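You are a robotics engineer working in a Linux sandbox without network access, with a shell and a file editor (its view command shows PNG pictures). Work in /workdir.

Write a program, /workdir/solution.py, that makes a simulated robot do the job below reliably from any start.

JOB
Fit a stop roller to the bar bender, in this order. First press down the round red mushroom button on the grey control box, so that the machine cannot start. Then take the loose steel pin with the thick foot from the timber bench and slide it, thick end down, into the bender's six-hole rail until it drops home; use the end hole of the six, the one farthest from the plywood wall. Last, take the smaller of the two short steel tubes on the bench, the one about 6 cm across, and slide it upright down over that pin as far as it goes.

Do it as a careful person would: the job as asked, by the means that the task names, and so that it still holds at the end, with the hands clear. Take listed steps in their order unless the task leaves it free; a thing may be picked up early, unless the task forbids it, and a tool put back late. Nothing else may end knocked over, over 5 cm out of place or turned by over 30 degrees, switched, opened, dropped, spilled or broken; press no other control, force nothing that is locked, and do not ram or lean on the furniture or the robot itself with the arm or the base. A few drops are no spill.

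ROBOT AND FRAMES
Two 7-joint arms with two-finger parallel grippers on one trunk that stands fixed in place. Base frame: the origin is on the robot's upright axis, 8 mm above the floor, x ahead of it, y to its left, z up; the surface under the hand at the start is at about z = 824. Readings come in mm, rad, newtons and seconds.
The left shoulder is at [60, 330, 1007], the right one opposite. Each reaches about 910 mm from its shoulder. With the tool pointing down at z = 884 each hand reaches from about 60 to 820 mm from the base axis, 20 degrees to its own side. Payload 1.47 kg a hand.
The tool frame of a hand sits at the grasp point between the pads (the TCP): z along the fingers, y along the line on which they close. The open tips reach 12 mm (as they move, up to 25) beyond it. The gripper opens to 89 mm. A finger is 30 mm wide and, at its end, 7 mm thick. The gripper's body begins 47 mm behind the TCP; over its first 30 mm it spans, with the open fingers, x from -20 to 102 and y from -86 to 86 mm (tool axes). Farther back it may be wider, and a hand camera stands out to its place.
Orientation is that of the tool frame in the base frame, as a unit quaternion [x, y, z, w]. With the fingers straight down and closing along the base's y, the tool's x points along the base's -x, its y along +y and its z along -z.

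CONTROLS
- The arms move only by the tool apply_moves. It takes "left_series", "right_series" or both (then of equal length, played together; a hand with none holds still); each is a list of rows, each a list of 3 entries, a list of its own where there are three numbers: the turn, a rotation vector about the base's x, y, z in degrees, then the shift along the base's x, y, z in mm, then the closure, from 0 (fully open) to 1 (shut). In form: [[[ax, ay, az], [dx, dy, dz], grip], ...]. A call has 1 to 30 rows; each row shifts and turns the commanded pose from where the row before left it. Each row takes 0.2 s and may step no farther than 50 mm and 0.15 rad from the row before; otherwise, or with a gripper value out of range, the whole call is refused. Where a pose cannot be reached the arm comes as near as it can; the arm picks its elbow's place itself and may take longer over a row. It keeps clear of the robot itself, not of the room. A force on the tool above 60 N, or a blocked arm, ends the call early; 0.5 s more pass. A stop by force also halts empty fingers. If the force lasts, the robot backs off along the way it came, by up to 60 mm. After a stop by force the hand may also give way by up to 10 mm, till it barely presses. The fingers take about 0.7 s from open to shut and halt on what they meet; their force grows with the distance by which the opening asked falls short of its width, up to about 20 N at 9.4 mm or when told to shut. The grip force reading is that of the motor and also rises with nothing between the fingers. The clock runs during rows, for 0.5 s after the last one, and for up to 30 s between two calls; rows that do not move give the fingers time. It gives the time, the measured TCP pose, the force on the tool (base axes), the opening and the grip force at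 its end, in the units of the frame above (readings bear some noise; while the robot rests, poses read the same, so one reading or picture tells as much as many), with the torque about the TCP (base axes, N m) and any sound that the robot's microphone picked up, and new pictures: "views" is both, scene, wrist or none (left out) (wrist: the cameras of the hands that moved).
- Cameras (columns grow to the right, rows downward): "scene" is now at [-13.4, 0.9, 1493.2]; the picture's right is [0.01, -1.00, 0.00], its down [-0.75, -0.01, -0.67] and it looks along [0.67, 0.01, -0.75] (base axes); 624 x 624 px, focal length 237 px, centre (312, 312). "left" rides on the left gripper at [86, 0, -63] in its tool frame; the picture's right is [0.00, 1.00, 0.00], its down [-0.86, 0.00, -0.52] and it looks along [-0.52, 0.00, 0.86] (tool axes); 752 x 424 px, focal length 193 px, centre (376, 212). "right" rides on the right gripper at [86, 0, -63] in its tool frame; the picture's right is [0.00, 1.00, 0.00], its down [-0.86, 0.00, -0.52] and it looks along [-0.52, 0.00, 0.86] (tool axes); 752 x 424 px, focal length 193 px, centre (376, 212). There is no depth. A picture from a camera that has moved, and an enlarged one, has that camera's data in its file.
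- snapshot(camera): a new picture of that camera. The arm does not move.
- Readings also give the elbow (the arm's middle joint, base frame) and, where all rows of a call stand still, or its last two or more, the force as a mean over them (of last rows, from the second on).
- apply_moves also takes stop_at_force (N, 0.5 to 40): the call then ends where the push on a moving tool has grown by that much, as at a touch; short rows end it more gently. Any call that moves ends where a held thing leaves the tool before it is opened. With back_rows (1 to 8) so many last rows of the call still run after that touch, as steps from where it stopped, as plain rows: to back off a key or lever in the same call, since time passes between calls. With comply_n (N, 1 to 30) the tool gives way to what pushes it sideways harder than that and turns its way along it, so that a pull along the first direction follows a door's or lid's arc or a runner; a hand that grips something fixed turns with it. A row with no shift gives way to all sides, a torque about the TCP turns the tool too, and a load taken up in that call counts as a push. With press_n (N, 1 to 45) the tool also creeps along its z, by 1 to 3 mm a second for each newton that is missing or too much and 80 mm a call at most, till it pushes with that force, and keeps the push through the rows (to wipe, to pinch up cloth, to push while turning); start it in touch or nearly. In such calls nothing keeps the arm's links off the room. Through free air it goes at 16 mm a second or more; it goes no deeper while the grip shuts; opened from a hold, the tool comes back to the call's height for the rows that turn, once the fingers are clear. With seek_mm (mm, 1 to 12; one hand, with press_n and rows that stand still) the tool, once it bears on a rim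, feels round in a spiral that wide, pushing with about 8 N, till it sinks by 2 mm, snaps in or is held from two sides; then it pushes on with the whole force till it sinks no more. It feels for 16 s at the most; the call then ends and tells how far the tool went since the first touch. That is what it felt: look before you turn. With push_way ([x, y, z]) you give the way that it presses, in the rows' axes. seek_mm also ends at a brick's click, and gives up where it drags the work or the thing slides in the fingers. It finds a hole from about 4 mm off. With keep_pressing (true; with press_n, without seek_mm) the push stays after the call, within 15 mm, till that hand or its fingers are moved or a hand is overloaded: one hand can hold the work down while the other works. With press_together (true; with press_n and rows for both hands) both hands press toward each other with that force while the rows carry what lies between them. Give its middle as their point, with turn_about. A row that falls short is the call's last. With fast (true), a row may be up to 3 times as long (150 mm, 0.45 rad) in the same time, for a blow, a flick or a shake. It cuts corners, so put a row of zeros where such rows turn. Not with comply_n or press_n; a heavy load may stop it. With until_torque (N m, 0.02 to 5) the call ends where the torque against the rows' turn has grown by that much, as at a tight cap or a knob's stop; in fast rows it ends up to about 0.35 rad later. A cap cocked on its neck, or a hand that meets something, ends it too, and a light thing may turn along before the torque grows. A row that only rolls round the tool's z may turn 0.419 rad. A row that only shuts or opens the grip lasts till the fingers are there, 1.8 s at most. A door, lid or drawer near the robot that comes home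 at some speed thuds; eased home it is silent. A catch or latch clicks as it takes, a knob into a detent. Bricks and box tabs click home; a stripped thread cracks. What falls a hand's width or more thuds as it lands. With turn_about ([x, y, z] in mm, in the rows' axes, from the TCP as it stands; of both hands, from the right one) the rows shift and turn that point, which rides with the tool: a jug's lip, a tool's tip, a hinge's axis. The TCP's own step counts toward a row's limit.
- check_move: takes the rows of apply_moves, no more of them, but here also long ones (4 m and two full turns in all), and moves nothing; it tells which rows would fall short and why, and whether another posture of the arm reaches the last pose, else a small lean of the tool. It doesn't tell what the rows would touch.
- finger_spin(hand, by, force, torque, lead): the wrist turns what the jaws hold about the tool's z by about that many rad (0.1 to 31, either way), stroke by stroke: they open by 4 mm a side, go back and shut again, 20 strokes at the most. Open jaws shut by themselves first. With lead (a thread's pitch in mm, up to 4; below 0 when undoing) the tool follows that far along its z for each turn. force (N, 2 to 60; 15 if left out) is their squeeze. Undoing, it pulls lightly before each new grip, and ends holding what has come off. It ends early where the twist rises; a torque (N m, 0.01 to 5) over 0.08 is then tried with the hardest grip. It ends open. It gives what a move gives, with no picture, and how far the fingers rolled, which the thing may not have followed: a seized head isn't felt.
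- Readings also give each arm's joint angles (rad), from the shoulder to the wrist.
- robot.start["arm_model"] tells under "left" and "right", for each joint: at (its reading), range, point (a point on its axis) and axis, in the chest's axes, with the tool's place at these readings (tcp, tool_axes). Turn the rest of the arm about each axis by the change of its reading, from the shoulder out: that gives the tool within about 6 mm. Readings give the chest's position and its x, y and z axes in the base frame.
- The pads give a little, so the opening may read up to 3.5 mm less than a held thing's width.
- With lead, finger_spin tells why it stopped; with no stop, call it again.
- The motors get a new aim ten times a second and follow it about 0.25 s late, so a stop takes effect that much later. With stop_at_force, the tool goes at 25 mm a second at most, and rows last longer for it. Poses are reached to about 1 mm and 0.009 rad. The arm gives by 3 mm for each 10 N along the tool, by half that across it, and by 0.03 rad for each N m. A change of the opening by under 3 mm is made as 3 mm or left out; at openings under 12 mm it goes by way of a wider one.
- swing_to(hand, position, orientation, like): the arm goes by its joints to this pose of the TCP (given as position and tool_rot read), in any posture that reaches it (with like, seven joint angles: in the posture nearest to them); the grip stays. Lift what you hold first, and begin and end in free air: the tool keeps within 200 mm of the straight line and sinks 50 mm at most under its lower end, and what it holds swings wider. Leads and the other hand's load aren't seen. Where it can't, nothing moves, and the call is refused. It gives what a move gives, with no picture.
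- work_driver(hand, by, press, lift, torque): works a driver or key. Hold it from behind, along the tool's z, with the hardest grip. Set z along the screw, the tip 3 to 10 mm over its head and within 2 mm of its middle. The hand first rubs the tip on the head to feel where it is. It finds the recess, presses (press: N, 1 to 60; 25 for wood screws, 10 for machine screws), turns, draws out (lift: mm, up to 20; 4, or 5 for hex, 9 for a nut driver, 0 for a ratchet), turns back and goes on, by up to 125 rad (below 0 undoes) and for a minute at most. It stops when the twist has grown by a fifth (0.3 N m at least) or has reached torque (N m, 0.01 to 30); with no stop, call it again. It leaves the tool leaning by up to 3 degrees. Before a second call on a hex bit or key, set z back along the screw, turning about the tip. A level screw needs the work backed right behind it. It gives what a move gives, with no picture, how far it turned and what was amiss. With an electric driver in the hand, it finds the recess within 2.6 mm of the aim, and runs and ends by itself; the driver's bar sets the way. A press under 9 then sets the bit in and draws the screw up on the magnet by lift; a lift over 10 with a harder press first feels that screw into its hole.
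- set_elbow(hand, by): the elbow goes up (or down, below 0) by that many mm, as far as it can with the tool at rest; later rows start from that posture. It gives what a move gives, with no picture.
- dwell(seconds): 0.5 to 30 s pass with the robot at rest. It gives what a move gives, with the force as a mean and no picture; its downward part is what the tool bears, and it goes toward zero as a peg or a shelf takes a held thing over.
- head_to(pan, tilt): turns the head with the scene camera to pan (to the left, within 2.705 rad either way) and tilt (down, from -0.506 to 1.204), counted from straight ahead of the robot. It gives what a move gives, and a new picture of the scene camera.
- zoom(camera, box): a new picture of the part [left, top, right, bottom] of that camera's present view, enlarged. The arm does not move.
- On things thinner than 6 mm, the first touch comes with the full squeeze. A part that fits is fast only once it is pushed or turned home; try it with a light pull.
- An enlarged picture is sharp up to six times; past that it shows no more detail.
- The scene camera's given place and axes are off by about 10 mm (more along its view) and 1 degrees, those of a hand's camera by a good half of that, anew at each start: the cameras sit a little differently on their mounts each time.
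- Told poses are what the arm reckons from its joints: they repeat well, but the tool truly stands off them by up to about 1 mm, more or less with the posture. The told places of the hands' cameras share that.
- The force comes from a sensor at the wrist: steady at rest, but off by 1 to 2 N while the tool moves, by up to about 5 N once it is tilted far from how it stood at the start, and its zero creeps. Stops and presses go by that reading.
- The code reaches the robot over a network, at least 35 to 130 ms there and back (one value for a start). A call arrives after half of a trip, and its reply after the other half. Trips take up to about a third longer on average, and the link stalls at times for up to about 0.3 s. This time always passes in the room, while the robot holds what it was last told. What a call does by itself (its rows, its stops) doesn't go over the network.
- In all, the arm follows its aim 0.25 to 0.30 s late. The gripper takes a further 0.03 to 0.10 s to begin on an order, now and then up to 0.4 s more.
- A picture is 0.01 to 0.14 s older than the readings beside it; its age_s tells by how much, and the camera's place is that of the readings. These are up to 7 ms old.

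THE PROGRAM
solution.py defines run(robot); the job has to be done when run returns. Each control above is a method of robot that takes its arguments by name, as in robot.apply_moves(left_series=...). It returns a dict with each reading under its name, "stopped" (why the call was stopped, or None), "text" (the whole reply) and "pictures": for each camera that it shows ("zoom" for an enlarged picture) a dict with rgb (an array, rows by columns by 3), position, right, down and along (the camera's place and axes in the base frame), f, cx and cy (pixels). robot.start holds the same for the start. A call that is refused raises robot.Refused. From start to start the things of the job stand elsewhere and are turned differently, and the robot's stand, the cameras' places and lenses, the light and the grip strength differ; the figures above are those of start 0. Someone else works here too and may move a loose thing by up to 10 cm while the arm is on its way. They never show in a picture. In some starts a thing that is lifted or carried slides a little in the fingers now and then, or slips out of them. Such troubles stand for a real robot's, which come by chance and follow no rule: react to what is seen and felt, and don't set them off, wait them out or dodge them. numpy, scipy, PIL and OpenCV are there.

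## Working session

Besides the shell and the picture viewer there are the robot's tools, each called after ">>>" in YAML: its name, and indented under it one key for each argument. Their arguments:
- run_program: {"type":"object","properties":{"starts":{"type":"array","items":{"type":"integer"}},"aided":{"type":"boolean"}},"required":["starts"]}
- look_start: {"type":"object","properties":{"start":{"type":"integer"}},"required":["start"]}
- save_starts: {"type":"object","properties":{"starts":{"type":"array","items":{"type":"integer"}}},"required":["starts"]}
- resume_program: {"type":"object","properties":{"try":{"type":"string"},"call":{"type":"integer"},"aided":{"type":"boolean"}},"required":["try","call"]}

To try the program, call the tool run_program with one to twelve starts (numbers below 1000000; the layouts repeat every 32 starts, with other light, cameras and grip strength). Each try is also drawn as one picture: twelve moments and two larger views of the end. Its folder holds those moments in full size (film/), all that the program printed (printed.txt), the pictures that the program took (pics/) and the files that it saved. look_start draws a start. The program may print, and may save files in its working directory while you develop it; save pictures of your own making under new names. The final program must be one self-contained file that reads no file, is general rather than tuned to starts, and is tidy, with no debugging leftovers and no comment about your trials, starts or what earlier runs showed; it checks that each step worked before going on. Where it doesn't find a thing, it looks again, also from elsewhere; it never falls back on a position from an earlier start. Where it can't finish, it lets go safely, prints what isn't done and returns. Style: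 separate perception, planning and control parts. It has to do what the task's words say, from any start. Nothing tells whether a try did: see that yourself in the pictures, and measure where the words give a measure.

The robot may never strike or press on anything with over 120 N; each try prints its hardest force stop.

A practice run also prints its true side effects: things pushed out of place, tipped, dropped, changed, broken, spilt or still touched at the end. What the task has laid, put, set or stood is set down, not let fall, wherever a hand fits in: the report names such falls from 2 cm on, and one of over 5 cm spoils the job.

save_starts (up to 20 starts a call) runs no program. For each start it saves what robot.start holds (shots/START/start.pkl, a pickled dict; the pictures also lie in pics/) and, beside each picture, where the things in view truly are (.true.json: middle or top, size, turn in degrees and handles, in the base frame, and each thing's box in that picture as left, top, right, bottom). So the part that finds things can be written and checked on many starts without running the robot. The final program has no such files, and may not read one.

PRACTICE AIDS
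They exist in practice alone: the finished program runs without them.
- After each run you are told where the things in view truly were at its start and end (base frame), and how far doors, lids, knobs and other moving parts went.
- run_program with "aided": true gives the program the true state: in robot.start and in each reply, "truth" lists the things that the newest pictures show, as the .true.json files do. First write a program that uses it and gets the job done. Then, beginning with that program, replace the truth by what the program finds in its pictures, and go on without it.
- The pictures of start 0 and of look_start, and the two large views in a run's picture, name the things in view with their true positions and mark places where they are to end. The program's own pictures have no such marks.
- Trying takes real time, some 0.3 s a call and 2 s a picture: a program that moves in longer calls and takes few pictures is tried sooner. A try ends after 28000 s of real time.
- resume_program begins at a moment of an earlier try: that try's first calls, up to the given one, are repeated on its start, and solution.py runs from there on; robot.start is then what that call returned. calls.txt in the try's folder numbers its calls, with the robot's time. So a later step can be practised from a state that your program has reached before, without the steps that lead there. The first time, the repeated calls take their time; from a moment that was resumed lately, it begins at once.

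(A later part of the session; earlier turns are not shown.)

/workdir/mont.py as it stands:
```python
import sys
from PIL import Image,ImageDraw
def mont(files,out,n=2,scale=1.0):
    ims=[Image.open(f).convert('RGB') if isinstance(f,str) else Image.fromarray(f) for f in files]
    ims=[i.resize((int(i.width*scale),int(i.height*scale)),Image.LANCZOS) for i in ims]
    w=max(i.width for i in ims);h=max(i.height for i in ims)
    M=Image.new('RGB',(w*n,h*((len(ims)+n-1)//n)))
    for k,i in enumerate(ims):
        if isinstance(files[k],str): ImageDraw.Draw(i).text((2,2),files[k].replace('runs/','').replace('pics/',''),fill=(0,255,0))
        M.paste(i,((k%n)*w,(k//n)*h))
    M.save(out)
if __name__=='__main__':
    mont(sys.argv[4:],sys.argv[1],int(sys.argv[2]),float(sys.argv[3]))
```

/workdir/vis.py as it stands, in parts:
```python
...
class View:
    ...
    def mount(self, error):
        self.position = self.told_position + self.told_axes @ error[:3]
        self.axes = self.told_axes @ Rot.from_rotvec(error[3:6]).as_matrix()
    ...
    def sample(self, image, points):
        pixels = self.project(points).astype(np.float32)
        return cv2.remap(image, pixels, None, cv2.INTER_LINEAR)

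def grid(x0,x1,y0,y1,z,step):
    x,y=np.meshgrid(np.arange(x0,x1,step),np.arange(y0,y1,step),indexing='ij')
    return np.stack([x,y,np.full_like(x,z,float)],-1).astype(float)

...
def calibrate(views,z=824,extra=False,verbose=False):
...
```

>>> run_program:
  starts: [1,2,3,4,5,6,7,8,10,11,12,14]
  aided: true

```text
start 1: the program ran to its end; ended at 47 s after 23 calls; force stops 0; side effects: none; picture: runs/005_start1/film.png
truly, at the start (base frame, mm): emergency stop middle [634.0, -410.0, 946.0], slid to 0.0 (shut 0.0, open 8.0); spare stop pin middle [578.0, -18.0, 896.0], turned 144.0 degrees; first pin rail hole top [529.0, 257.0, 804.0], turned -6.0 degrees; small roller bush middle [536.0, -178.0, 866.0], turned -31.0 degrees
truly, at the end (base frame, mm): emergency stop middle [634.0, -410.0, 946.0], slid to 0.0 (shut 0.0, open 8.0); spare stop pin middle [578.0, -18.0, 896.0], turned 144.0 degrees; first pin rail hole top [529.0, 257.0, 804.0], turned -6.0 degrees; small roller bush middle [536.0, -178.0, 866.0], turned -31.0 degrees; mains isolator middle [653.0, -231.0, 933.0], turned to 0.0 degrees (shut 0.0, open 90.0); bend angle dial middle [643.0, -321.0, 933.0], turned to 50.0 degrees (shut 0.0, open 100.0); return key middle [569.0, -403.0, 928.0], slid to -0.0 (shut 0.0, open 5.0); thin feed roller middle [713.0, 90.0, 833.0], turned to 0.0 degrees (shut 0.0, open 360.0); thick straight bar middle [796.0, -301.0, 841.0], turned -6.0 degrees; thick straight bar middle [837.0, -298.0, 841.0], turned -6.0 degrees; tape measure middle [558.0, -553.0, 868.0], turned 14.0 degrees; rusty thick straight bar middle [877.0, -294.0, 841.0], turned -6.0 degrees
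truly, parts that move: emergency stop slides from 0 (shut) to 8 (open) mm: 0 at the start, 0 to 0 on the way, 0 at the end; return key slides from 0 (shut) to 5 (open) mm: -0 at the start, -0 to -0 on the way, -0 at the end; mains isolator turns from 0 (shut) to 90 (open) degrees: 0 at the start, 0 to 0 on the way, 0 at the end; bend angle dial turns from 0 (shut) to 100 (open) degrees: 50 at the start, 50 to 50 on the way, 50 at the end; thin feed roller turns from 0 (shut) to 360 (open) degrees: 0 at the start, 0 to 0 on the way, 0 at the end; large open stirrup leg turns from 0 (shut) to 50 (open) degrees: 0 at the start, 0 to 0 on the way, 0 at the end; large open stirrup leg turns from 0 (shut) to 50 (open) degrees: -0 at the start, -0 to -0 on the way, -0 at the end; rusty large open stirrup leg turns from 0 (shut) to 50 (open) degrees: 0 at the start, 0 to 0 on the way, 0 at the end

start 2: the program ran to its end; ended at 49 s after 23 calls; force stops 0; side effects: none; picture: runs/005_start2/film.png
truly, at the start (base frame, mm): emergency stop middle [712.0, -277.0, 937.0], slid to 0.0 (shut 0.0, open 8.0); spare stop pin middle [376.0, 98.0, 887.0], turned 140.0 degrees; first pin rail hole top [511.0, 368.0, 795.0], turned 2.0 degrees; small roller bush middle [488.0, -189.0, 854.0], turned 20.0 degrees; return key middle [647.0, -279.0, 919.0], slid to -0.0 (shut 0.0, open 5.0)
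truly, at the end (base frame, mm): emergency stop middle [712.0, -277.0, 937.0], slid to 0.0 (shut 0.0, open 8.0); spare stop pin middle [376.0, 98.0, 887.0], turned 140.0 degrees; first pin rail hole top [511.0, 368.0, 795.0], turned 2.0 degrees; small roller bush middle [488.0, -189.0, 854.0], turned 20.0 degrees; bend angle dial middle [708.0, -187.0, 924.0], turned to 50.0 degrees (shut 0.0, open 100.0); mains isolator middle [705.0, -97.0, 924.0], turned to 0.0 degrees (shut 0.0, open 90.0); tape measure middle [658.0, -429.0, 860.0], turned 22.0 degrees
truly, parts that move: emergency stop slides from 0 (shut) to 8 (open) mm: 0 at the start, 0 to 0 on the way, 0 at the end; return key slides from 0 (shut) to 5 (open) mm: -0 at the start, -0 to -0 on the way, -0 at the end; mains isolator turns from 0 (shut) to 90 (open) degrees: 0 at the start, 0 to 0 on the way, 0 at the end; bend angle dial turns from 0 (shut) to 100 (open) degrees: 50 at the start, 50 to 50 on the way, 50 at the end; large open stirrup leg turns from 0 (shut) to 50 (open) degrees: 0 at the start, 0 to 0 on the way, 0 at the end; large open stirrup leg turns from 0 (shut) to 50 (open) degrees: -0 at the start, -0 to -0 on the way, -0 at the end; rusty large open stirrup leg turns from 0 (shut) to 50 (open) degrees: 0 at the start, 0 to 0 on the way, 0 at the end; large open stirrup leg turns from 0 (shut) to 50 (open) degrees: -0 at the start, -0 to -0 on the way, -0 at the end

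start 3: the program ran to its end; ended at 48 s after 23 calls; force stops 0; side effects: none; picture: runs/005_start3/film.png
truly, at the start (base frame, mm): emergency stop middle [737.0, -328.0, 951.0], slid to 0.0 (shut 0.0, open 8.0); spare stop pin middle [388.0, 105.0, 900.0], turned 3.0 degrees; first pin rail hole top [534.0, 315.0, 808.0], turned 2.0 degrees; small roller bush middle [556.0, -136.0, 870.0], turned -16.0 degrees; large open stirrup leg middle [394.0, 487.0, 900.0], turned to 0.0 degrees (shut 0.0, open 50.0)
truly, at the end (base frame, mm): emergency stop middle [737.0, -328.0, 951.0], slid to 0.0 (shut 0.0, open 8.0); spare stop pin middle [388.0, 105.0, 900.0], turned 3.0 degrees; first pin rail hole top [534.0, 315.0, 808.0], turned 2.0 degrees; small roller bush middle [556.0, -136.0, 870.0], turned -16.0 degrees; mains isolator middle [730.0, -149.0, 937.0], turned to 0.0 degrees (shut 0.0, open 90.0); bend angle dial middle [733.0, -239.0, 937.0], turned to 50.0 degrees (shut 0.0, open 100.0); return key middle [672.0, -331.0, 933.0], slid to -0.0 (shut 0.0, open 5.0); thin feed roller middle [740.0, 178.0, 837.0], turned to 0.0 degrees (shut 0.0, open 360.0); tape measure middle [684.0, -481.0, 873.0], turned 22.0 degrees; thick straight bar middle [921.0, -187.0, 845.0], turned 2.0 degrees
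truly, parts that move: emergency stop slides from 0 (shut) to 8 (open) mm: 0 at the start, 0 to 0 on the way, 0 at the end; large open stirrup leg turns from 0 (shut) to 50 (open) degrees: 0 at the start, 0 to 0 on the way, 0 at the end; mains isolator turns from 0 (shut) to 90 (open) degrees: 0 at the start, 0 to 0 on the way, 0 at the end; bend angle dial turns from 0 (shut) to 100 (open) degrees: 50 at the start, 50 to 50 on the way, 50 at the end; return key slides from 0 (shut) to 5 (open) mm: -0 at the start, -0 to -0 on the way, -0 at the end; large open stirrup leg turns from 0 (shut) to 50 (open) degrees: 0 at the start, 0 to 0 on the way, 0 at the end; large open stirrup leg turns from 0 (shut) to 50 (open) degrees: 0 at the start, 0 to 0 on the way, 0 at the end; rusty large open stirrup leg turns from 0 (shut) to 50 (open) degrees: 0 at the start, 0 to 0 on the way, 0 at the end

start 4: the program ran to its end; ended at 48 s after 23 calls; force stops 0; side effects: none; picture: runs/005_start4/film.png
truly, at the start (base frame, mm): emergency stop middle [770.0, -291.0, 950.0], slid to 0.0 (shut 0.0, open 8.0); spare stop pin middle [658.0, -7.0, 900.0], turned -55.0 degrees; first pin rail hole top [529.0, 340.0, 808.0], turned 6.0 degrees; small roller bush middle [426.0, -148.0, 867.0], turned -104.0 degrees
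truly, at the end (base frame, mm): emergency stop middle [770.0, -291.0, 950.0], slid to 0.0 (shut 0.0, open 8.0); spare stop pin middle [658.0, -7.0, 900.0], turned -55.0 degrees; small roller bush middle [426.0, -148.0, 867.0], turned -104.0 degrees; mains isolator middle [752.0, -112.0, 937.0], turned to 0.0 degrees (shut 0.0, open 90.0); return key middle [705.0, -297.0, 932.0], slid to -0.0 (shut 0.0, open 5.0); bend angle dial middle [761.0, -201.0, 937.0], turned to 50.0 degrees (shut 0.0, open 100.0)
truly, parts that move: emergency stop slides from 0 (shut) to 8 (open) mm: 0 at the start, 0 to 0 on the way, 0 at the end; mains isolator turns from 0 (shut) to 90 (open) degrees: 0 at the start, 0 to 0 on the way, 0 at the end; bend angle dial turns from 0 (shut) to 100 (open) degrees: 50 at the start, 50 to 50 on the way, 50 at the end; return key slides from 0 (shut) to 5 (open) mm: -0 at the start, -0 to -0 on the way, -0 at the end; large open stirrup leg turns from 0 (shut) to 50 (open) degrees: 0 at the start, 0 to 0 on the way, 0 at the end; large open stirrup leg turns from 0 (shut) to 50 (open) degrees: 0 at the start, 0 to 0 on the way, 0 at the end; rusty large open stirrup leg turns from 0 (shut) to 50 (open) degrees: 0 at the start, 0 to 0 on the way, 0 at the end; large open stirrup leg turns from 0 (shut) to 50 (open) degrees: -0 at the start, -0 to -0 on the way, -0 at the end

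start 5: the program ran to its end; ended at 50 s after 23 calls; force stops 0; side effects: none; picture: runs/005_start5/film.png
truly, at the start (base frame, mm): emergency stop middle [727.0, -290.0, 936.0], slid to 0.0 (shut 0.0, open 8.0); spare stop pin middle [679.0, 10.0, 886.0], turned 121.0 degrees; first pin rail hole top [512.0, 350.0, 794.0], turned 4.0 degrees; small roller bush middle [442.0, -113.0, 853.0], turned -69.0 degrees
truly, at the end (base frame, mm): emergency stop middle [727.0, -290.0, 936.0], slid to 0.0 (shut 0.0, open 8.0); spare stop pin middle [679.0, 10.0, 886.0], turned 121.0 degrees; small roller bush middle [442.0, -113.0, 853.0], turned -69.0 degrees; mains isolator middle [716.0, -110.0, 922.0], turned to 0.0 degrees (shut 0.0, open 90.0); return key middle [662.0, -294.0, 918.0], slid to -0.0 (shut 0.0, open 5.0)
truly, parts that move: emergency stop slides from 0 (shut) to 8 (open) mm: 0 at the start, 0 to 0 on the way, 0 at the end; mains isolator turns from 0 (shut) to 90 (open) degrees: 0 at the start, 0 to 0 on the way, 0 at the end; bend angle dial turns from 0 (shut) to 100 (open) degrees: 50 at the start, 50 to 50 on the way, 50 at the end; return key slides from 0 (shut) to 5 (open) mm: -0 at the start, -0 to -0 on the way, -0 at the end; large open stirrup leg turns from 0 (shut) to 50 (open) degrees: 0 at the start, 0 to 0 on the way, 0 at the end; large open stirrup leg turns from 0 (shut) to 50 (open) degrees: 0 at the start, 0 to 0 on the way, 0 at the end; rusty large open stirrup leg turns from 0 (shut) to 50 (open) degrees: 0 at the start, 0 to 0 on the way, 0 at the end; large open stirrup leg turns from 0 (shut) to 50 (open) degrees: -0 at the start, -0 to -0 on the way, -0 at the end

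start 6: the program ran to its end; ended at 48 s after 23 calls; force stops 0; side effects: none; picture: runs/005_start6/film.png
truly, at the start (base frame, mm): emergency stop middle [674.0, -308.0, 946.0], slid to 0.0 (shut 0.0, open 8.0); spare stop pin middle [639.0, -28.0, 896.0], turned -31.0 degrees; first pin rail hole top [464.0, 334.0, 804.0], turned 3.0 degrees; small roller bush middle [456.0, -198.0, 863.0], turned -137.0 degrees
truly, at the end (base frame, mm): emergency stop middle [674.0, -308.0, 946.0], slid to 0.0 (shut 0.0, open 8.0); spare stop pin middle [639.0, -28.0, 896.0], turned -31.0 degrees; first pin rail hole top [464.0, 334.0, 804.0], turned 3.0 degrees; small roller bush middle [456.0, -198.0, 863.0], turned -137.0 degrees; return key middle [610.0, -311.0, 928.0], slid to -0.0 (shut 0.0, open 5.0); mains isolator middle [665.0, -128.0, 933.0], turned to 0.0 degrees (shut 0.0, open 90.0); bend angle dial middle [669.0, -218.0, 933.0], turned to 50.0 degrees (shut 0.0, open 100.0); tape measure middle [623.0, -461.0, 868.0], turned 23.0 degrees
truly, parts that move: emergency stop slides from 0 (shut) to 8 (open) mm: 0 at the start, 0 to 0 on the way, 0 at the end; mains isolator turns from 0 (shut) to 90 (open) degrees: 0 at the start, 0 to 0 on the way, 0 at the end; bend angle dial turns from 0 (shut) to 100 (open) degrees: 50 at the start, 50 to 50 on the way, 50 at the end; return key slides from 0 (shut) to 5 (open) mm: -0 at the start, -0 to -0 on the way, -0 at the end; large open stirrup leg turns from 0 (shut) to 50 (open) degrees: 0 at the start, 0 to 0 on the way, 0 at the end; large open stirrup leg turns from 0 (shut) to 50 (open) degrees: -0 at the start, -0 to -0 on the way, -0 at the end; rusty large open stirrup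 leg turns from 0 (shut) to 50 (open) degrees: -0 at the start, -0 to -0 on the way, -0 at the end; large open stirrup leg turns from 0 (shut) to 50 (open) degrees: -0 at the start, -0 to -0 on the way, -0 at the end

start 7: the program ran to its end; ended at 49 s after 23 calls; force stops 0; side effects: none; picture: runs/005_start7/film.png
truly, at the start (base frame, mm): emergency stop middle [668.0, -288.0, 941.0], slid to 0.0 (shut 0.0, open 8.0); spare stop pin middle [356.0, 141.0, 891.0], turned 89.0 degrees; first pin rail hole top [455.0, 353.0, 799.0], turned 3.0 degrees; small roller bush middle [424.0, -210.0, 860.0], turned -120.0 degrees; return key middle [604.0, -291.0, 923.0], slid to -0.0 (shut 0.0, open 5.0); mains isolator middle [658.0, -108.0, 928.0], turned to 0.0 degrees (shut 0.0, open 90.0); bend angle dial middle [663.0, -198.0, 928.0], turned to 50.0 degrees (shut 0.0, open 100.0)
truly, at the end (base frame, mm): spare stop pin middle [356.0, 141.0, 891.0], turned 89.0 degrees; first pin rail hole top [455.0, 353.0, 799.0], turned 3.0 degrees; small roller bush middle [424.0, -210.0, 860.0], turned -120.0 degrees; bend angle dial middle [663.0, -198.0, 928.0], turned to 50.0 degrees (shut 0.0, open 100.0); mains isolator middle [658.0, -108.0, 928.0], turned to 0.0 degrees (shut 0.0, open 90.0); tape measure middle [618.0, -441.0, 863.0], turned 23.0 degrees
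truly, parts that move: emergency stop slides from 0 (shut) to 8 (open) mm: 0 at the start, 0 to 0 on the way, 0 at the end; return key slides from 0 (shut) to 5 (open) mm: -0 at the start, -0 to -0 on the way, -0 at the end; mains isolator turns from 0 (shut) to 90 (open) degrees: 0 at the start, 0 to 0 on the way, 0 at the end; bend angle dial turns from 0 (shut) to 100 (open) degrees: 50 at the start, 50 to 50 on the way, 50 at the end; large open stirrup leg turns from 0 (shut) to 50 (open) degrees: 0 at the start, 0 to 0 on the way, 0 at the end; thin feed roller turns from 0 (shut) to 360 (open) degrees: 0 at the start, 0 to 0 on the way, 0 at the end; large open stirrup leg turns from 0 (shut) to 50 (open) degrees: 0 at the start, 0 to 0 on the way, 0 at the end; rusty large open stirrup leg turns from 0 (shut) to 50 (open) degrees: 0 at the start, 0 to 0 on the way, 0 at the end

start 8: the program ran to its end; ended at 48 s after 23 calls; force stops 0; side effects: none; picture: runs/005_start8/film.png
truly, at the start (base frame, mm): emergency stop middle [721.0, -200.0, 939.0], slid to 0.0 (shut 0.0, open 8.0); spare stop pin middle [505.0, 86.0, 889.0], turned -33.0 degrees; first pin rail hole top [476.0, 429.0, 797.0], turned 6.0 degrees; small roller bush middle [434.0, -12.0, 856.0], turned -73.0 degrees
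truly, at the end (base frame, mm): emergency stop middle [721.0, -200.0, 939.0], slid to 0.0 (shut 0.0, open 8.0); spare stop pin middle [505.0, 86.0, 889.0], turned -33.0 degrees; first pin rail hole top [476.0, 429.0, 797.0], turned 6.0 degrees; small roller bush middle [434.0, -12.0, 856.0], turned -73.0 degrees; mains isolator middle [702.0, -21.0, 926.0], turned to 0.0 degrees (shut 0.0, open 90.0); bend angle dial middle [712.0, -111.0, 926.0], turned to 50.0 degrees (shut 0.0, open 100.0); return key middle [657.0, -207.0, 921.0], slid to -0.0 (shut 0.0, open 5.0)
truly, parts that move: emergency stop slides from 0 (shut) to 8 (open) mm: 0 at the start, 0 to 0 on the way, 0 at the end; return key slides from 0 (shut) to 5 (open) mm: -0 at the start, -0 to -0 on the way, -0 at the end; mains isolator turns from 0 (shut) to 90 (open) degrees: 0 at the start, 0 to 0 on the way, 0 at the end; bend angle dial turns from 0 (shut) to 100 (open) degrees: 50 at the start, 50 to 50 on the way, 50 at the end; thin feed roller turns from 0 (shut) to 360 (open) degrees: 0 at the start, 0 to 0 on the way, 0 at the end; large open stirrup leg turns from 0 (shut) to 50 (open) degrees: 0 at the start, 0 to 0 on the way, 0 at the end; run pedal turns from 0 (shut) to 12 (open) degrees: -0 at the start, -0 to -0 on the way, -0 at the end; large open stirrup leg turns from 0 (shut) to 50 (open) degrees: 0 at the start, 0 to 0 on the way, 0 at the end

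start 10: the program ran to its end; ended at 49 s after 23 calls; force stops 0; side effects: none; picture: runs/005_start10/film.png
truly, at the start (base frame, mm): emergency stop middle [731.0, -262.0, 943.0], slid to 0.0 (shut 0.0, open 8.0); spare stop pin middle [367.0, 166.0, 893.0], turned -136.0 degrees; first pin rail hole top [543.0, 387.0, 801.0], turned 1.0 degrees; small roller bush middle [462.0, -28.0, 862.0], turned -126.0 degrees; return key middle [666.0, -263.0, 925.0], slid to -0.0 (shut 0.0, open 5.0)
truly, at the end (base frame, mm): emergency stop middle [731.0, -262.0, 943.0], slid to 0.0 (shut 0.0, open 8.0); spare stop pin middle [367.0, 166.0, 893.0], turned -136.0 degrees; first pin rail hole top [543.0, 387.0, 801.0], turned 1.0 degrees; small roller bush middle [462.0, -28.0, 862.0], turned -126.0 degrees; mains isolator middle [728.0, -82.0, 930.0], turned to 0.0 degrees (shut 0.0, open 90.0); bend angle dial middle [730.0, -172.0, 930.0], turned to 50.0 degrees (shut 0.0, open 100.0); return key middle [666.0, -263.0, 925.0], slid to -0.0 (shut 0.0, open 5.0); thin feed roller middle [746.0, 245.0, 830.0], turned to 0.0 degrees (shut 0.0, open 360.0)
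truly, parts that move: emergency stop slides from 0 (shut) to 8 (open) mm: 0 at the start, 0 to 0 on the way, 0 at the end; return key slides from 0 (shut) to 5 (open) mm: -0 at the start, -0 to -0 on the way, -0 at the end; mains isolator turns from 0 (shut) to 90 (open) degrees: 0 at the start, 0 to 0 on the way, 0 at the end; bend angle dial turns from 0 (shut) to 100 (open) degrees: 50 at the start, 50 to 50 on the way, 50 at the end; large open stirrup leg turns from 0 (shut) to 50 (open) degrees: 0 at the start, 0 to 0 on the way, 0 at the end; large open stirrup leg turns from 0 (shut) to 50 (open) degrees: 0 at the start, 0 to 0 on the way, 0 at the end; rusty large open stirrup leg turns from 0 (shut) to 50 (open) degrees: 0 at the start, 0 to 0 on the way, 0 at the end; large open stirrup leg turns from 0 (shut) to 50 (open) degrees: -0 at the start, -0 to -0 on the way, -0 at the end

start 11: the program ran to its end; ended at 46 s after 23 calls; force stops 0; side effects: none; picture: runs/005_start11/film.png
truly, at the start (base frame, mm): emergency stop middle [749.0, -254.0, 936.0], slid to 0.0 (shut 0.0, open 8.0); spare stop pin middle [659.0, 147.0, 886.0], turned -108.0 degrees; first pin rail hole top [541.0, 388.0, 794.0], turned 3.0 degrees; small roller bush middle [621.0, 32.0, 855.0], turned 35.0 degrees
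truly, at the end (base frame, mm): emergency stop middle [749.0, -254.0, 936.0], slid to 0.0 (shut 0.0, open 8.0); spare stop pin middle [659.0, 147.0, 886.0], turned -108.0 degrees; first pin rail hole top [541.0, 388.0, 794.0], turned 3.0 degrees; small roller bush middle [621.0, 32.0, 855.0], turned 35.0 degrees; mains isolator middle [740.0, -74.0, 923.0], turned to 0.0 degrees (shut 0.0, open 90.0); bend angle dial middle [745.0, -164.0, 923.0], turned to 50.0 degrees (shut 0.0, open 100.0); thin feed roller middle [748.0, 253.0, 823.0], turned to 0.0 degrees (shut 0.0, open 360.0); return key middle [684.0, -257.0, 918.0], slid to -0.0 (shut 0.0, open 5.0); thick straight bar middle [893.0, -120.0, 831.0], turned 3.0 degrees; thick straight bar middle [932.0, -110.0, 831.0], turned 3.0 degrees
truly, parts that move: emergency stop slides from 0 (shut) to 8 (open) mm: 0 at the start, 0 to 0 on the way, 0 at the end; mains isolator turns from 0 (shut) to 90 (open) degrees: 0 at the start, 0 to 0 on the way, 0 at the end; return key slides from 0 (shut) to 5 (open) mm: -0 at the start, -0 to -0 on the way, -0 at the end; bend angle dial turns from 0 (shut) to 100 (open) degrees: 50 at the start, 50 to 50 on the way, 50 at the end; large open stirrup leg turns from 0 (shut) to 50 (open) degrees: 0 at the start, 0 to 0 on the way, 0 at the end; large open stirrup leg turns from 0 (shut) to 50 (open) degrees: 0 at the start, 0 to 0 on the way, 0 at the end; rusty large open stirrup leg turns from 0 (shut) to 50 (open) degrees: 0 at the start, 0 to 0 on the way, 0 at the end; large open stirrup leg turns from 0 (shut) to 50 (open) degrees: -0 at the start, -0 to -0 on the way, -0 at the end

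start 12: the program ran to its end; ended at 46 s after 23 calls; force stops 0; side effects: none; picture: runs/005_start12/film.png
truly, at the start (base frame, mm): emergency stop middle [640.0, -365.0, 952.0], slid to 0.0 (shut 0.0, open 8.0); spare stop pin middle [372.0, -33.0, 902.0], turned -54.0 degrees; first pin rail hole top [541.0, 303.0, 810.0], turned -7.0 degrees; small roller bush middle [483.0, -235.0, 869.0], turned -8.0 degrees; mains isolator middle [660.0, -186.0, 938.0], turned to 0.0 degrees (shut 0.0, open 90.0); thin feed roller middle [722.0, 135.0, 839.0], turned to 0.0 degrees (shut 0.0, open 360.0); bend angle dial middle [650.0, -276.0, 938.0], turned to 50.0 degrees (shut 0.0, open 100.0)
truly, at the end (base frame, mm): emergency stop middle [640.0, -365.0, 952.0], slid to 0.0 (shut 0.0, open 8.0); spare stop pin middle [372.0, -33.0, 902.0], turned -54.0 degrees; first pin rail hole top [541.0, 303.0, 810.0], turned -7.0 degrees; small roller bush middle [483.0, -235.0, 869.0], turned -8.0 degrees; return key middle [575.0, -358.0, 934.0], slid to -0.0 (shut 0.0, open 5.0); mains isolator middle [660.0, -186.0, 938.0], turned to 0.0 degrees (shut 0.0, open 90.0); bend angle dial middle [650.0, -276.0, 938.0], turned to 50.0 degrees (shut 0.0, open 100.0); tape measure middle [563.0, -507.0, 873.0], turned 13.0 degrees; thick straight bar middle [844.0, -254.0, 847.0], turned -7.0 degrees; thin straight rod middle [505.0, -743.0, 845.0], turned -7.0 degrees
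truly, parts that move: emergency stop slides from 0 (shut) to 8 (open) mm: 0 at the start, 0 to 0 on the way, 0 at the end; mains isolator turns from 0 (shut) to 90 (open) degrees: 0 at the start, 0 to 0 on the way, 0 at the end; thin feed roller turns from 0 (shut) to 360 (open) degrees: 0 at the start, 0 to 0 on the way, 0 at the end; bend angle dial turns from 0 (shut) to 100 (open) degrees: 50 at the start, 50 to 50 on the way, 50 at the end; return key slides from 0 (shut) to 5 (open) mm: -0 at the start, -0 to -0 on the way, -0 at the end; large open stirrup leg turns from 0 (shut) to 50 (open) degrees: -0 at the start, -0 to -0 on the way, -0 at the end; large open stirrup leg turns from 0 (shut) to 50 (open) degrees: -0 at the start, -0 to -0 on the way, -0 at the end; rusty large open stirrup leg turns from 0 (shut) to 50 (open) degrees: 0 at the start, 0 to 0 on the way, 0 at the end

start 14: the program ran to its end; ended at 49 s after 23 calls; force stops 0; side effects: none; picture: runs/005_start14/film.png
truly, at the start (base frame, mm): emergency stop middle [691.0, -315.0, 935.0], slid to 0.0 (shut 0.0, open 8.0); spare stop pin middle [508.0, 145.0, 885.0], turned -177.0 degrees; first pin rail hole top [533.0, 341.0, 793.0], turned -1.0 degrees; small roller bush middle [423.0, -207.0, 854.0], turned 29.0 degrees; return key middle [626.0, -313.0, 917.0], slid to -0.0 (shut 0.0, open 5.0)
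truly, at the end (base frame, mm): spare stop pin middle [508.0, 145.0, 885.0], turned -177.0 degrees; small roller bush middle [431.0, -268.0, 854.0], turned 28.0 degrees; return key middle [626.0, -313.0, 917.0], slid to -0.0 (shut 0.0, open 5.0); bend angle dial middle [693.0, -225.0, 922.0], turned to 50.0 degrees (shut 0.0, open 100.0); mains isolator middle [696.0, -135.0, 922.0], turned to 0.0 degrees (shut 0.0, open 90.0); tape measure middle [627.0, -464.0, 859.0], turned 19.0 degrees
truly, parts that move: emergency stop slides from 0 (shut) to 8 (open) mm: 0 at the start, 0 to 0 on the way, 0 at the end; return key slides from 0 (shut) to 5 (open) mm: -0 at the start, -0 to -0 on the way, -0 at the end; mains isolator turns from 0 (shut) to 90 (open) degrees: 0 at the start, 0 to 0 on the way, 0 at the end; bend angle dial turns from 0 (shut) to 100 (open) degrees: 50 at the start, 50 to 50 on the way, 50 at the end; large open stirrup leg turns from 0 (shut) to 50 (open) degrees: 0 at the start, 0 to 0 on the way, 0 at the end; large open stirrup leg turns from 0 (shut) to 50 (open) degrees: 0 at the start, 0 to 0 on the way, 0 at the end; rusty large open stirrup leg turns from 0 (shut) to 50 (open) degrees: 0 at the start, 0 to 0 on the way, 0 at the end; large open stirrup leg turns from 0 (shut) to 50 (open) degrees: -0 at the start, -0 to -0 on the way, -0 at the end
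```

```bash
cd /workdir; for s in runs/005_*; do echo $s; grep -o "out of reach.*rad)" $s/printed.txt | cut -c40-200; done; python3 -c "
import pickle
from mont import mont
ims=[]
for s in (1,11,10,14):
    D=pickle.load(open(f'runs/005_start{s}/data.pkl','rb'))
    ims+=[D[i]['pic']['rgb'] for i in (5,6,10,13,14,18)]
mont(ims,'pics/a.png',3,0.65)
"
```

```text
runs/005_start1
runs/005_start10
runs/005_start11
runs/005_start12
runs/005_start14
runs/005_start2
runs/005_start3
runs/005_start4
runs/005_start5
runs/005_start6
runs/005_start7
runs/005_start8
```

View /workdir/pics/a.png

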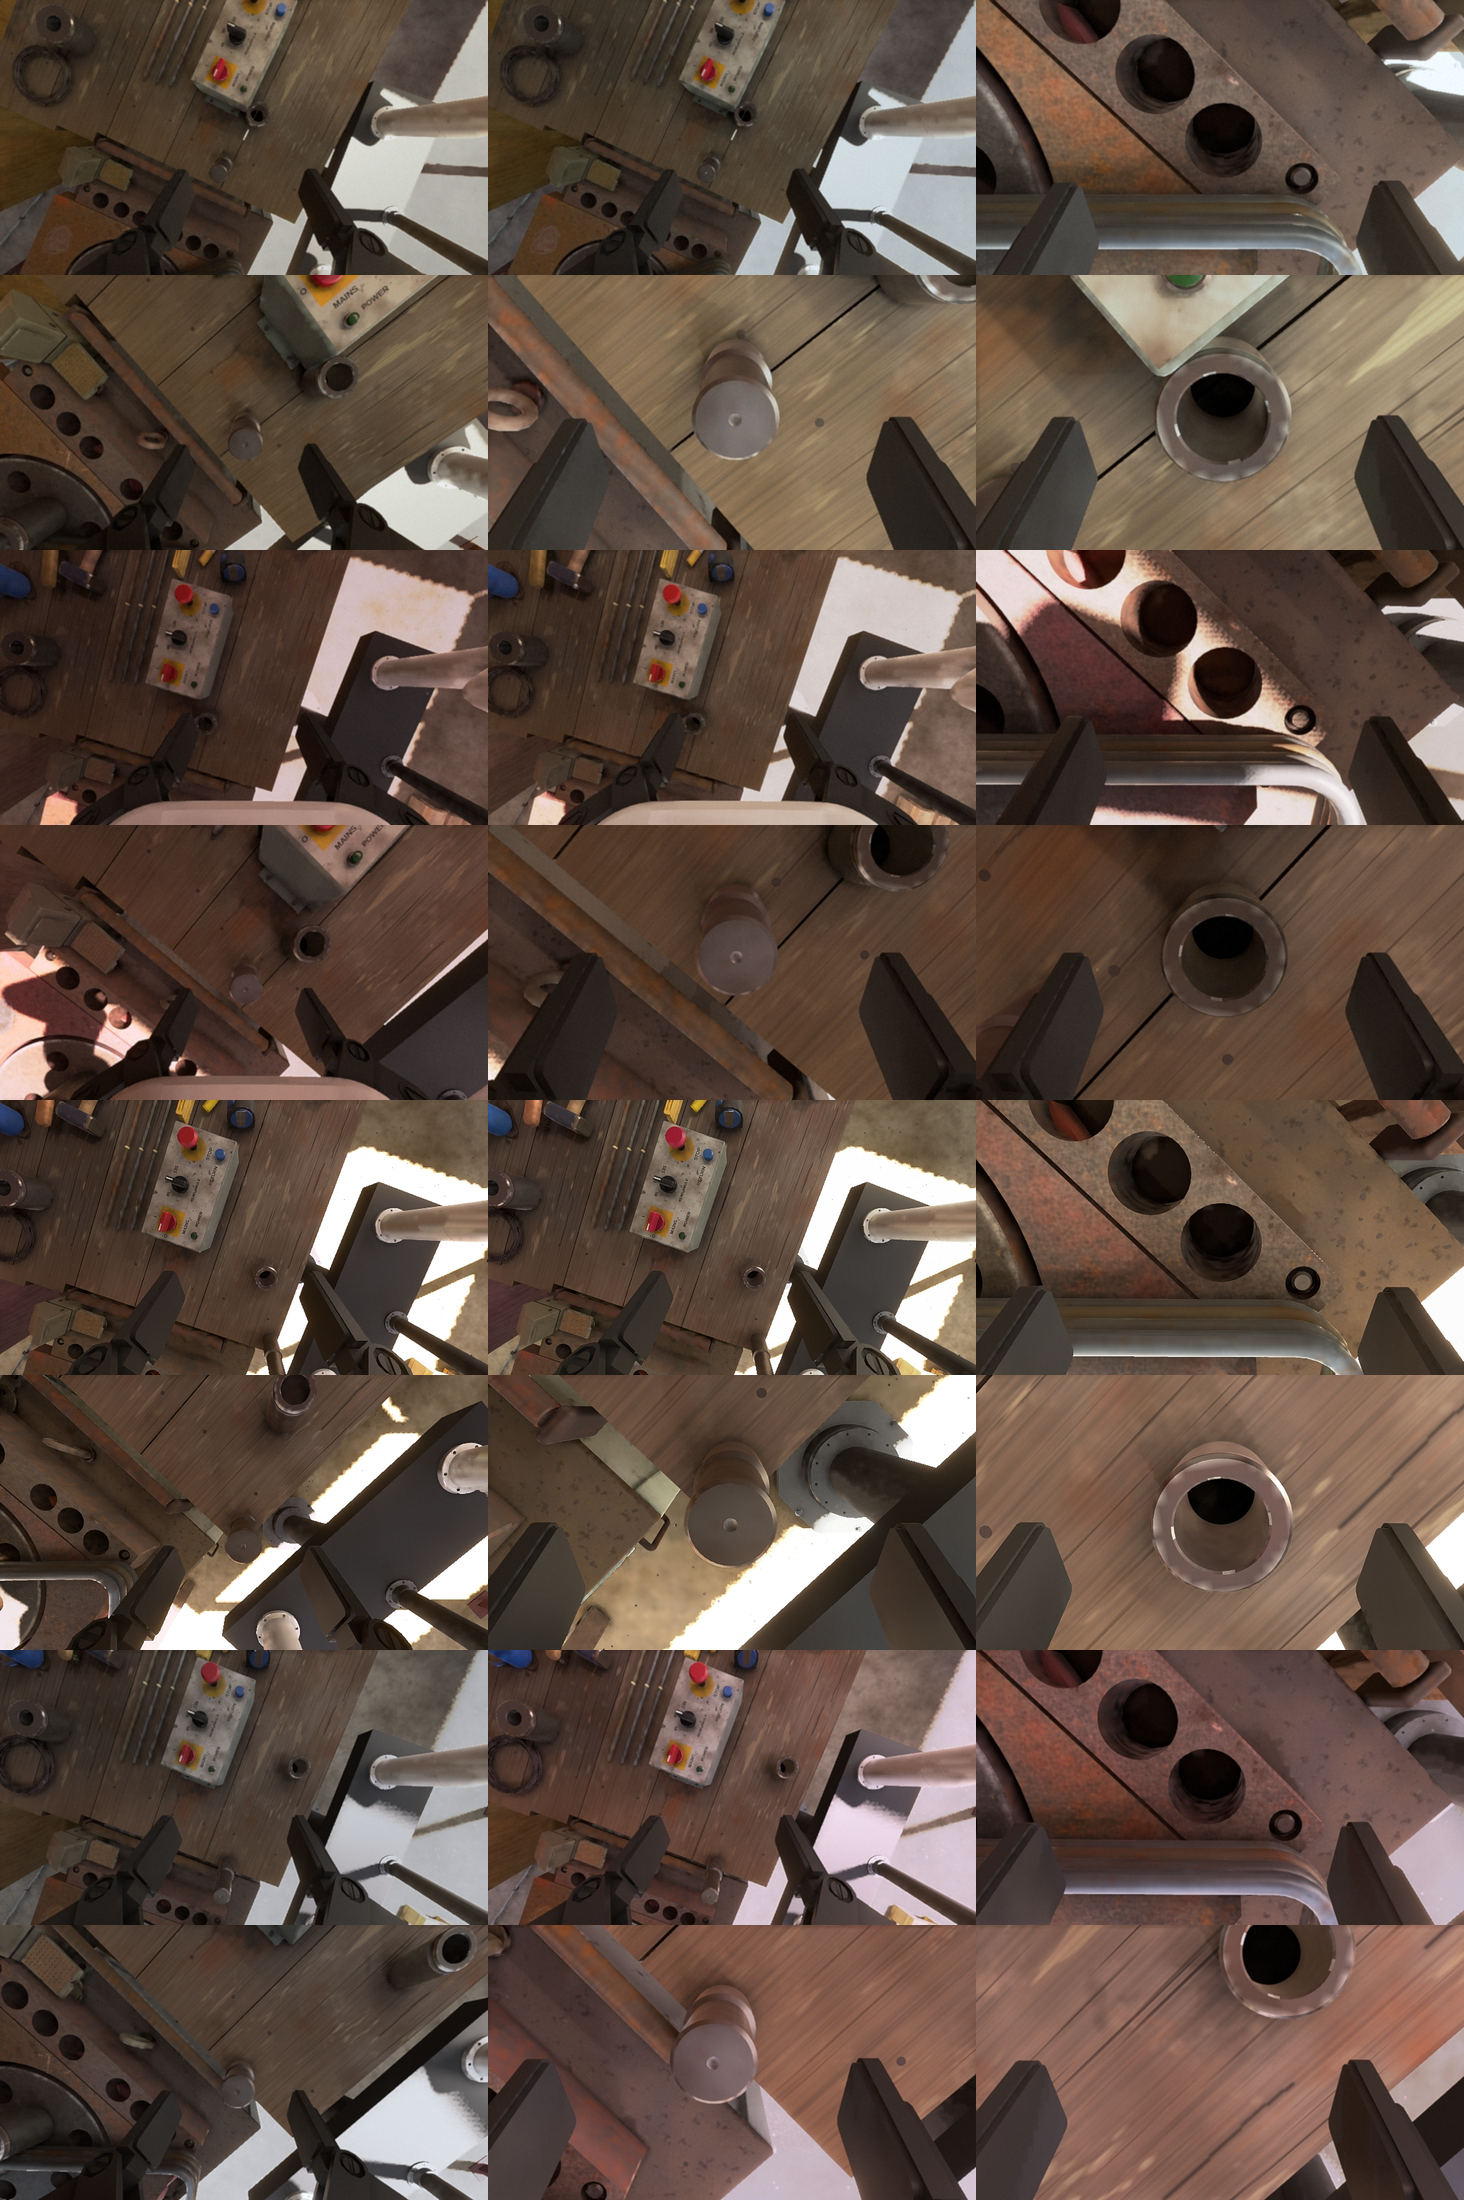

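```bash
cd /workdir; cat > t2.py <<'E'
from vis import *
import pickle,time,glob
from mont import mont
out={}
ims=[]
for s in (1,2,3,4,5,6,7,8,10,11,12,14):
    D=pickle.load(open(f'runs/005_start{s}/data.pkl','rb'))
    V=[View(d['pic']) for d in D if d['tag']=='survey']
    e,X,F=calibrate(V)
    zs=np.arange(760,900,.5);z=zs[np.argmax([np.exp(-(X[:,2]-z)**2/4).sum() for z in zs])]
    T=D[0]['truth'];d=D[2]
    R=Rot.from_quat(d['quat']).as_matrix()
    print(s,z,T['small roller bush']['foot_top_z'],T['small roller bush']['size'],np.round((d['pic']['position']-d['pos'])@R,1),np.round(d['pic']['along']@R,3))
    out[s]=(e,z,X)
    if s in (2,4,8,14):
      for tag,n in (('pinz','spare stop pin'),('bushz','small roller bush')):
        for d in [d for d in D if d['tag']==tag]:
            v=View(d['pic']);v.mount(e);t=d['truth'][n];c=t['centre']
            im=v.sample(v.rgb,grid(c[0]-40,c[0]+40,c[1]-40,c[1]+40,t['foot_top_z'][1],0.25))
            im=np.clip(im*(110/im.mean()),0,255).astype(np.uint8)
            for r in (20,30): 
                for a in range(0,360,15): im[int(160+4*r*np.cos(np.radians(a))),int(160+4*r*np.sin(np.radians(a)))]=(0,255,0)
            im[160,160]=(0,255,0)
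            ims.append(im)
pickle.dump(out,open('cal005.pkl','wb'))
mont(ims,'pics/a.png',4)
E
python3 t2.py
```

```text
mount [-0.37 -1.7   8.04] [ 0.31 -0.52  0.34] [] n 1609 833 med 1.13 sd [0.09 0.16 0.23]
1 835.0 [836.0, 896.0] [63.0, 63.0, 60.0] [ 85.8  -0.1 -63.9] [-0.516 -0.     0.856]
mount [ 1.3  -8.82 -0.51] [-0.02 -0.06  0.18] [] n 1815 1031 med 0.91 sd [0.08 0.12 0.21]
2 827.5 [827.0, 881.0] [62.0, 62.0, 54.0] [ 86.   -0.4 -64.1] [-0.516  0.001  0.856]
mount [ 5.97  1.66 -0.86] [ 0.14 -0.4   0.48] [] n 2566 1674 med 0.73 sd [0.06 0.11 0.16]
3 841.0 [840.0, 899.0] [63.0, 63.0, 59.0] [ 85.9   0.1 -63.9] [-0.516 -0.003  0.857]
mount [-2.34  1.28  1.16] [ 0.31  0.54 -0.9 ] [] n 2641 1658 med 0.79 sd [0.06 0.12 0.16]
4 840.5 [840.0, 893.0] [69.0, 69.0, 53.0] [ 86.1  -0.3 -64.2] [-0.518 -0.001  0.855]
mount [ 0.72 -1.99  9.4 ] [ 0.15  0.32 -0.19] [] n 2353 1559 med 0.66 sd [0.06 0.1  0.16]
5 825.0 [826.0, 880.0] [66.0, 66.0, 55.0] [ 86.1   0.1 -63.8] [-0.518 -0.001  0.855]
mount [-2.59  3.04  4.01] [-0.61  0.18  0.1 ] [] n 1795 1006 med 0.94 sd [0.07 0.13 0.21]
6 835.5 [836.0, 891.0] [66.0, 66.0, 55.0] [ 85.9  -0.2 -64.2] [-0.516  0.     0.857]
mount [-6.95 -3.14 -5.3 ] [ 0.47  0.59 -0.1 ] [] n 1532 770 med 1.18 sd [0.09 0.16 0.24]
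7 828.5 [831.0, 889.0] [64.0, 64.0, 58.0] [ 86.    0.1 -63.8] [-0.518 -0.001  0.856]
mount [-0.93  1.54 -2.24] [ 0.43  0.12 -0.41] [] n 1845 990 med 1.05 sd [0.09 0.12 0.23]
8 829.5 [829.0, 883.0] [61.0, 61.0, 55.0] [ 85.9  -0.1 -64.2] [-0.519  0.     0.855]
mount [ 1.52  1.45 15.45] [ 0.63 -0.33 -0.01] [] n 2419 1539 med 0.85 sd [0.07 0.12 0.18]
10 833.0 [833.0, 891.0] [62.0, 62.0, 58.0] [ 86.2   0.1 -63.6] [-0.519 -0.001  0.855]
mount [-1.29  0.94 -0.04] [-0.45 -0.26  0.08] [] n 1662 921 med 0.99 sd [0.09 0.14 0.23]
11 825.5 [826.0, 885.0] [62.0, 62.0, 59.0] [ 86.   -0.2 -64. ] [-0.519  0.     0.855]
mount [ 3.59 -1.23  0.45] [-0.19  0.76  0.13] [] n 1694 853 med 1.19 sd [0.09 0.15 0.22]
12 841.0 [842.0, 897.0] [66.0, 66.0, 55.0] [ 85.8  -0.4 -63.7] [-0.517  0.002  0.856]
mount [8.93 1.29 8.94] [-0.13 -0.28  0.24] [] n 2593 1656 med 0.72 sd [0.06 0.11 0.17]
14 824.0 [825.0, 884.0] [60.0, 60.0, 59.0] [ 86.1  -0.3 -64.1] [-0.517  0.001  0.856]
```

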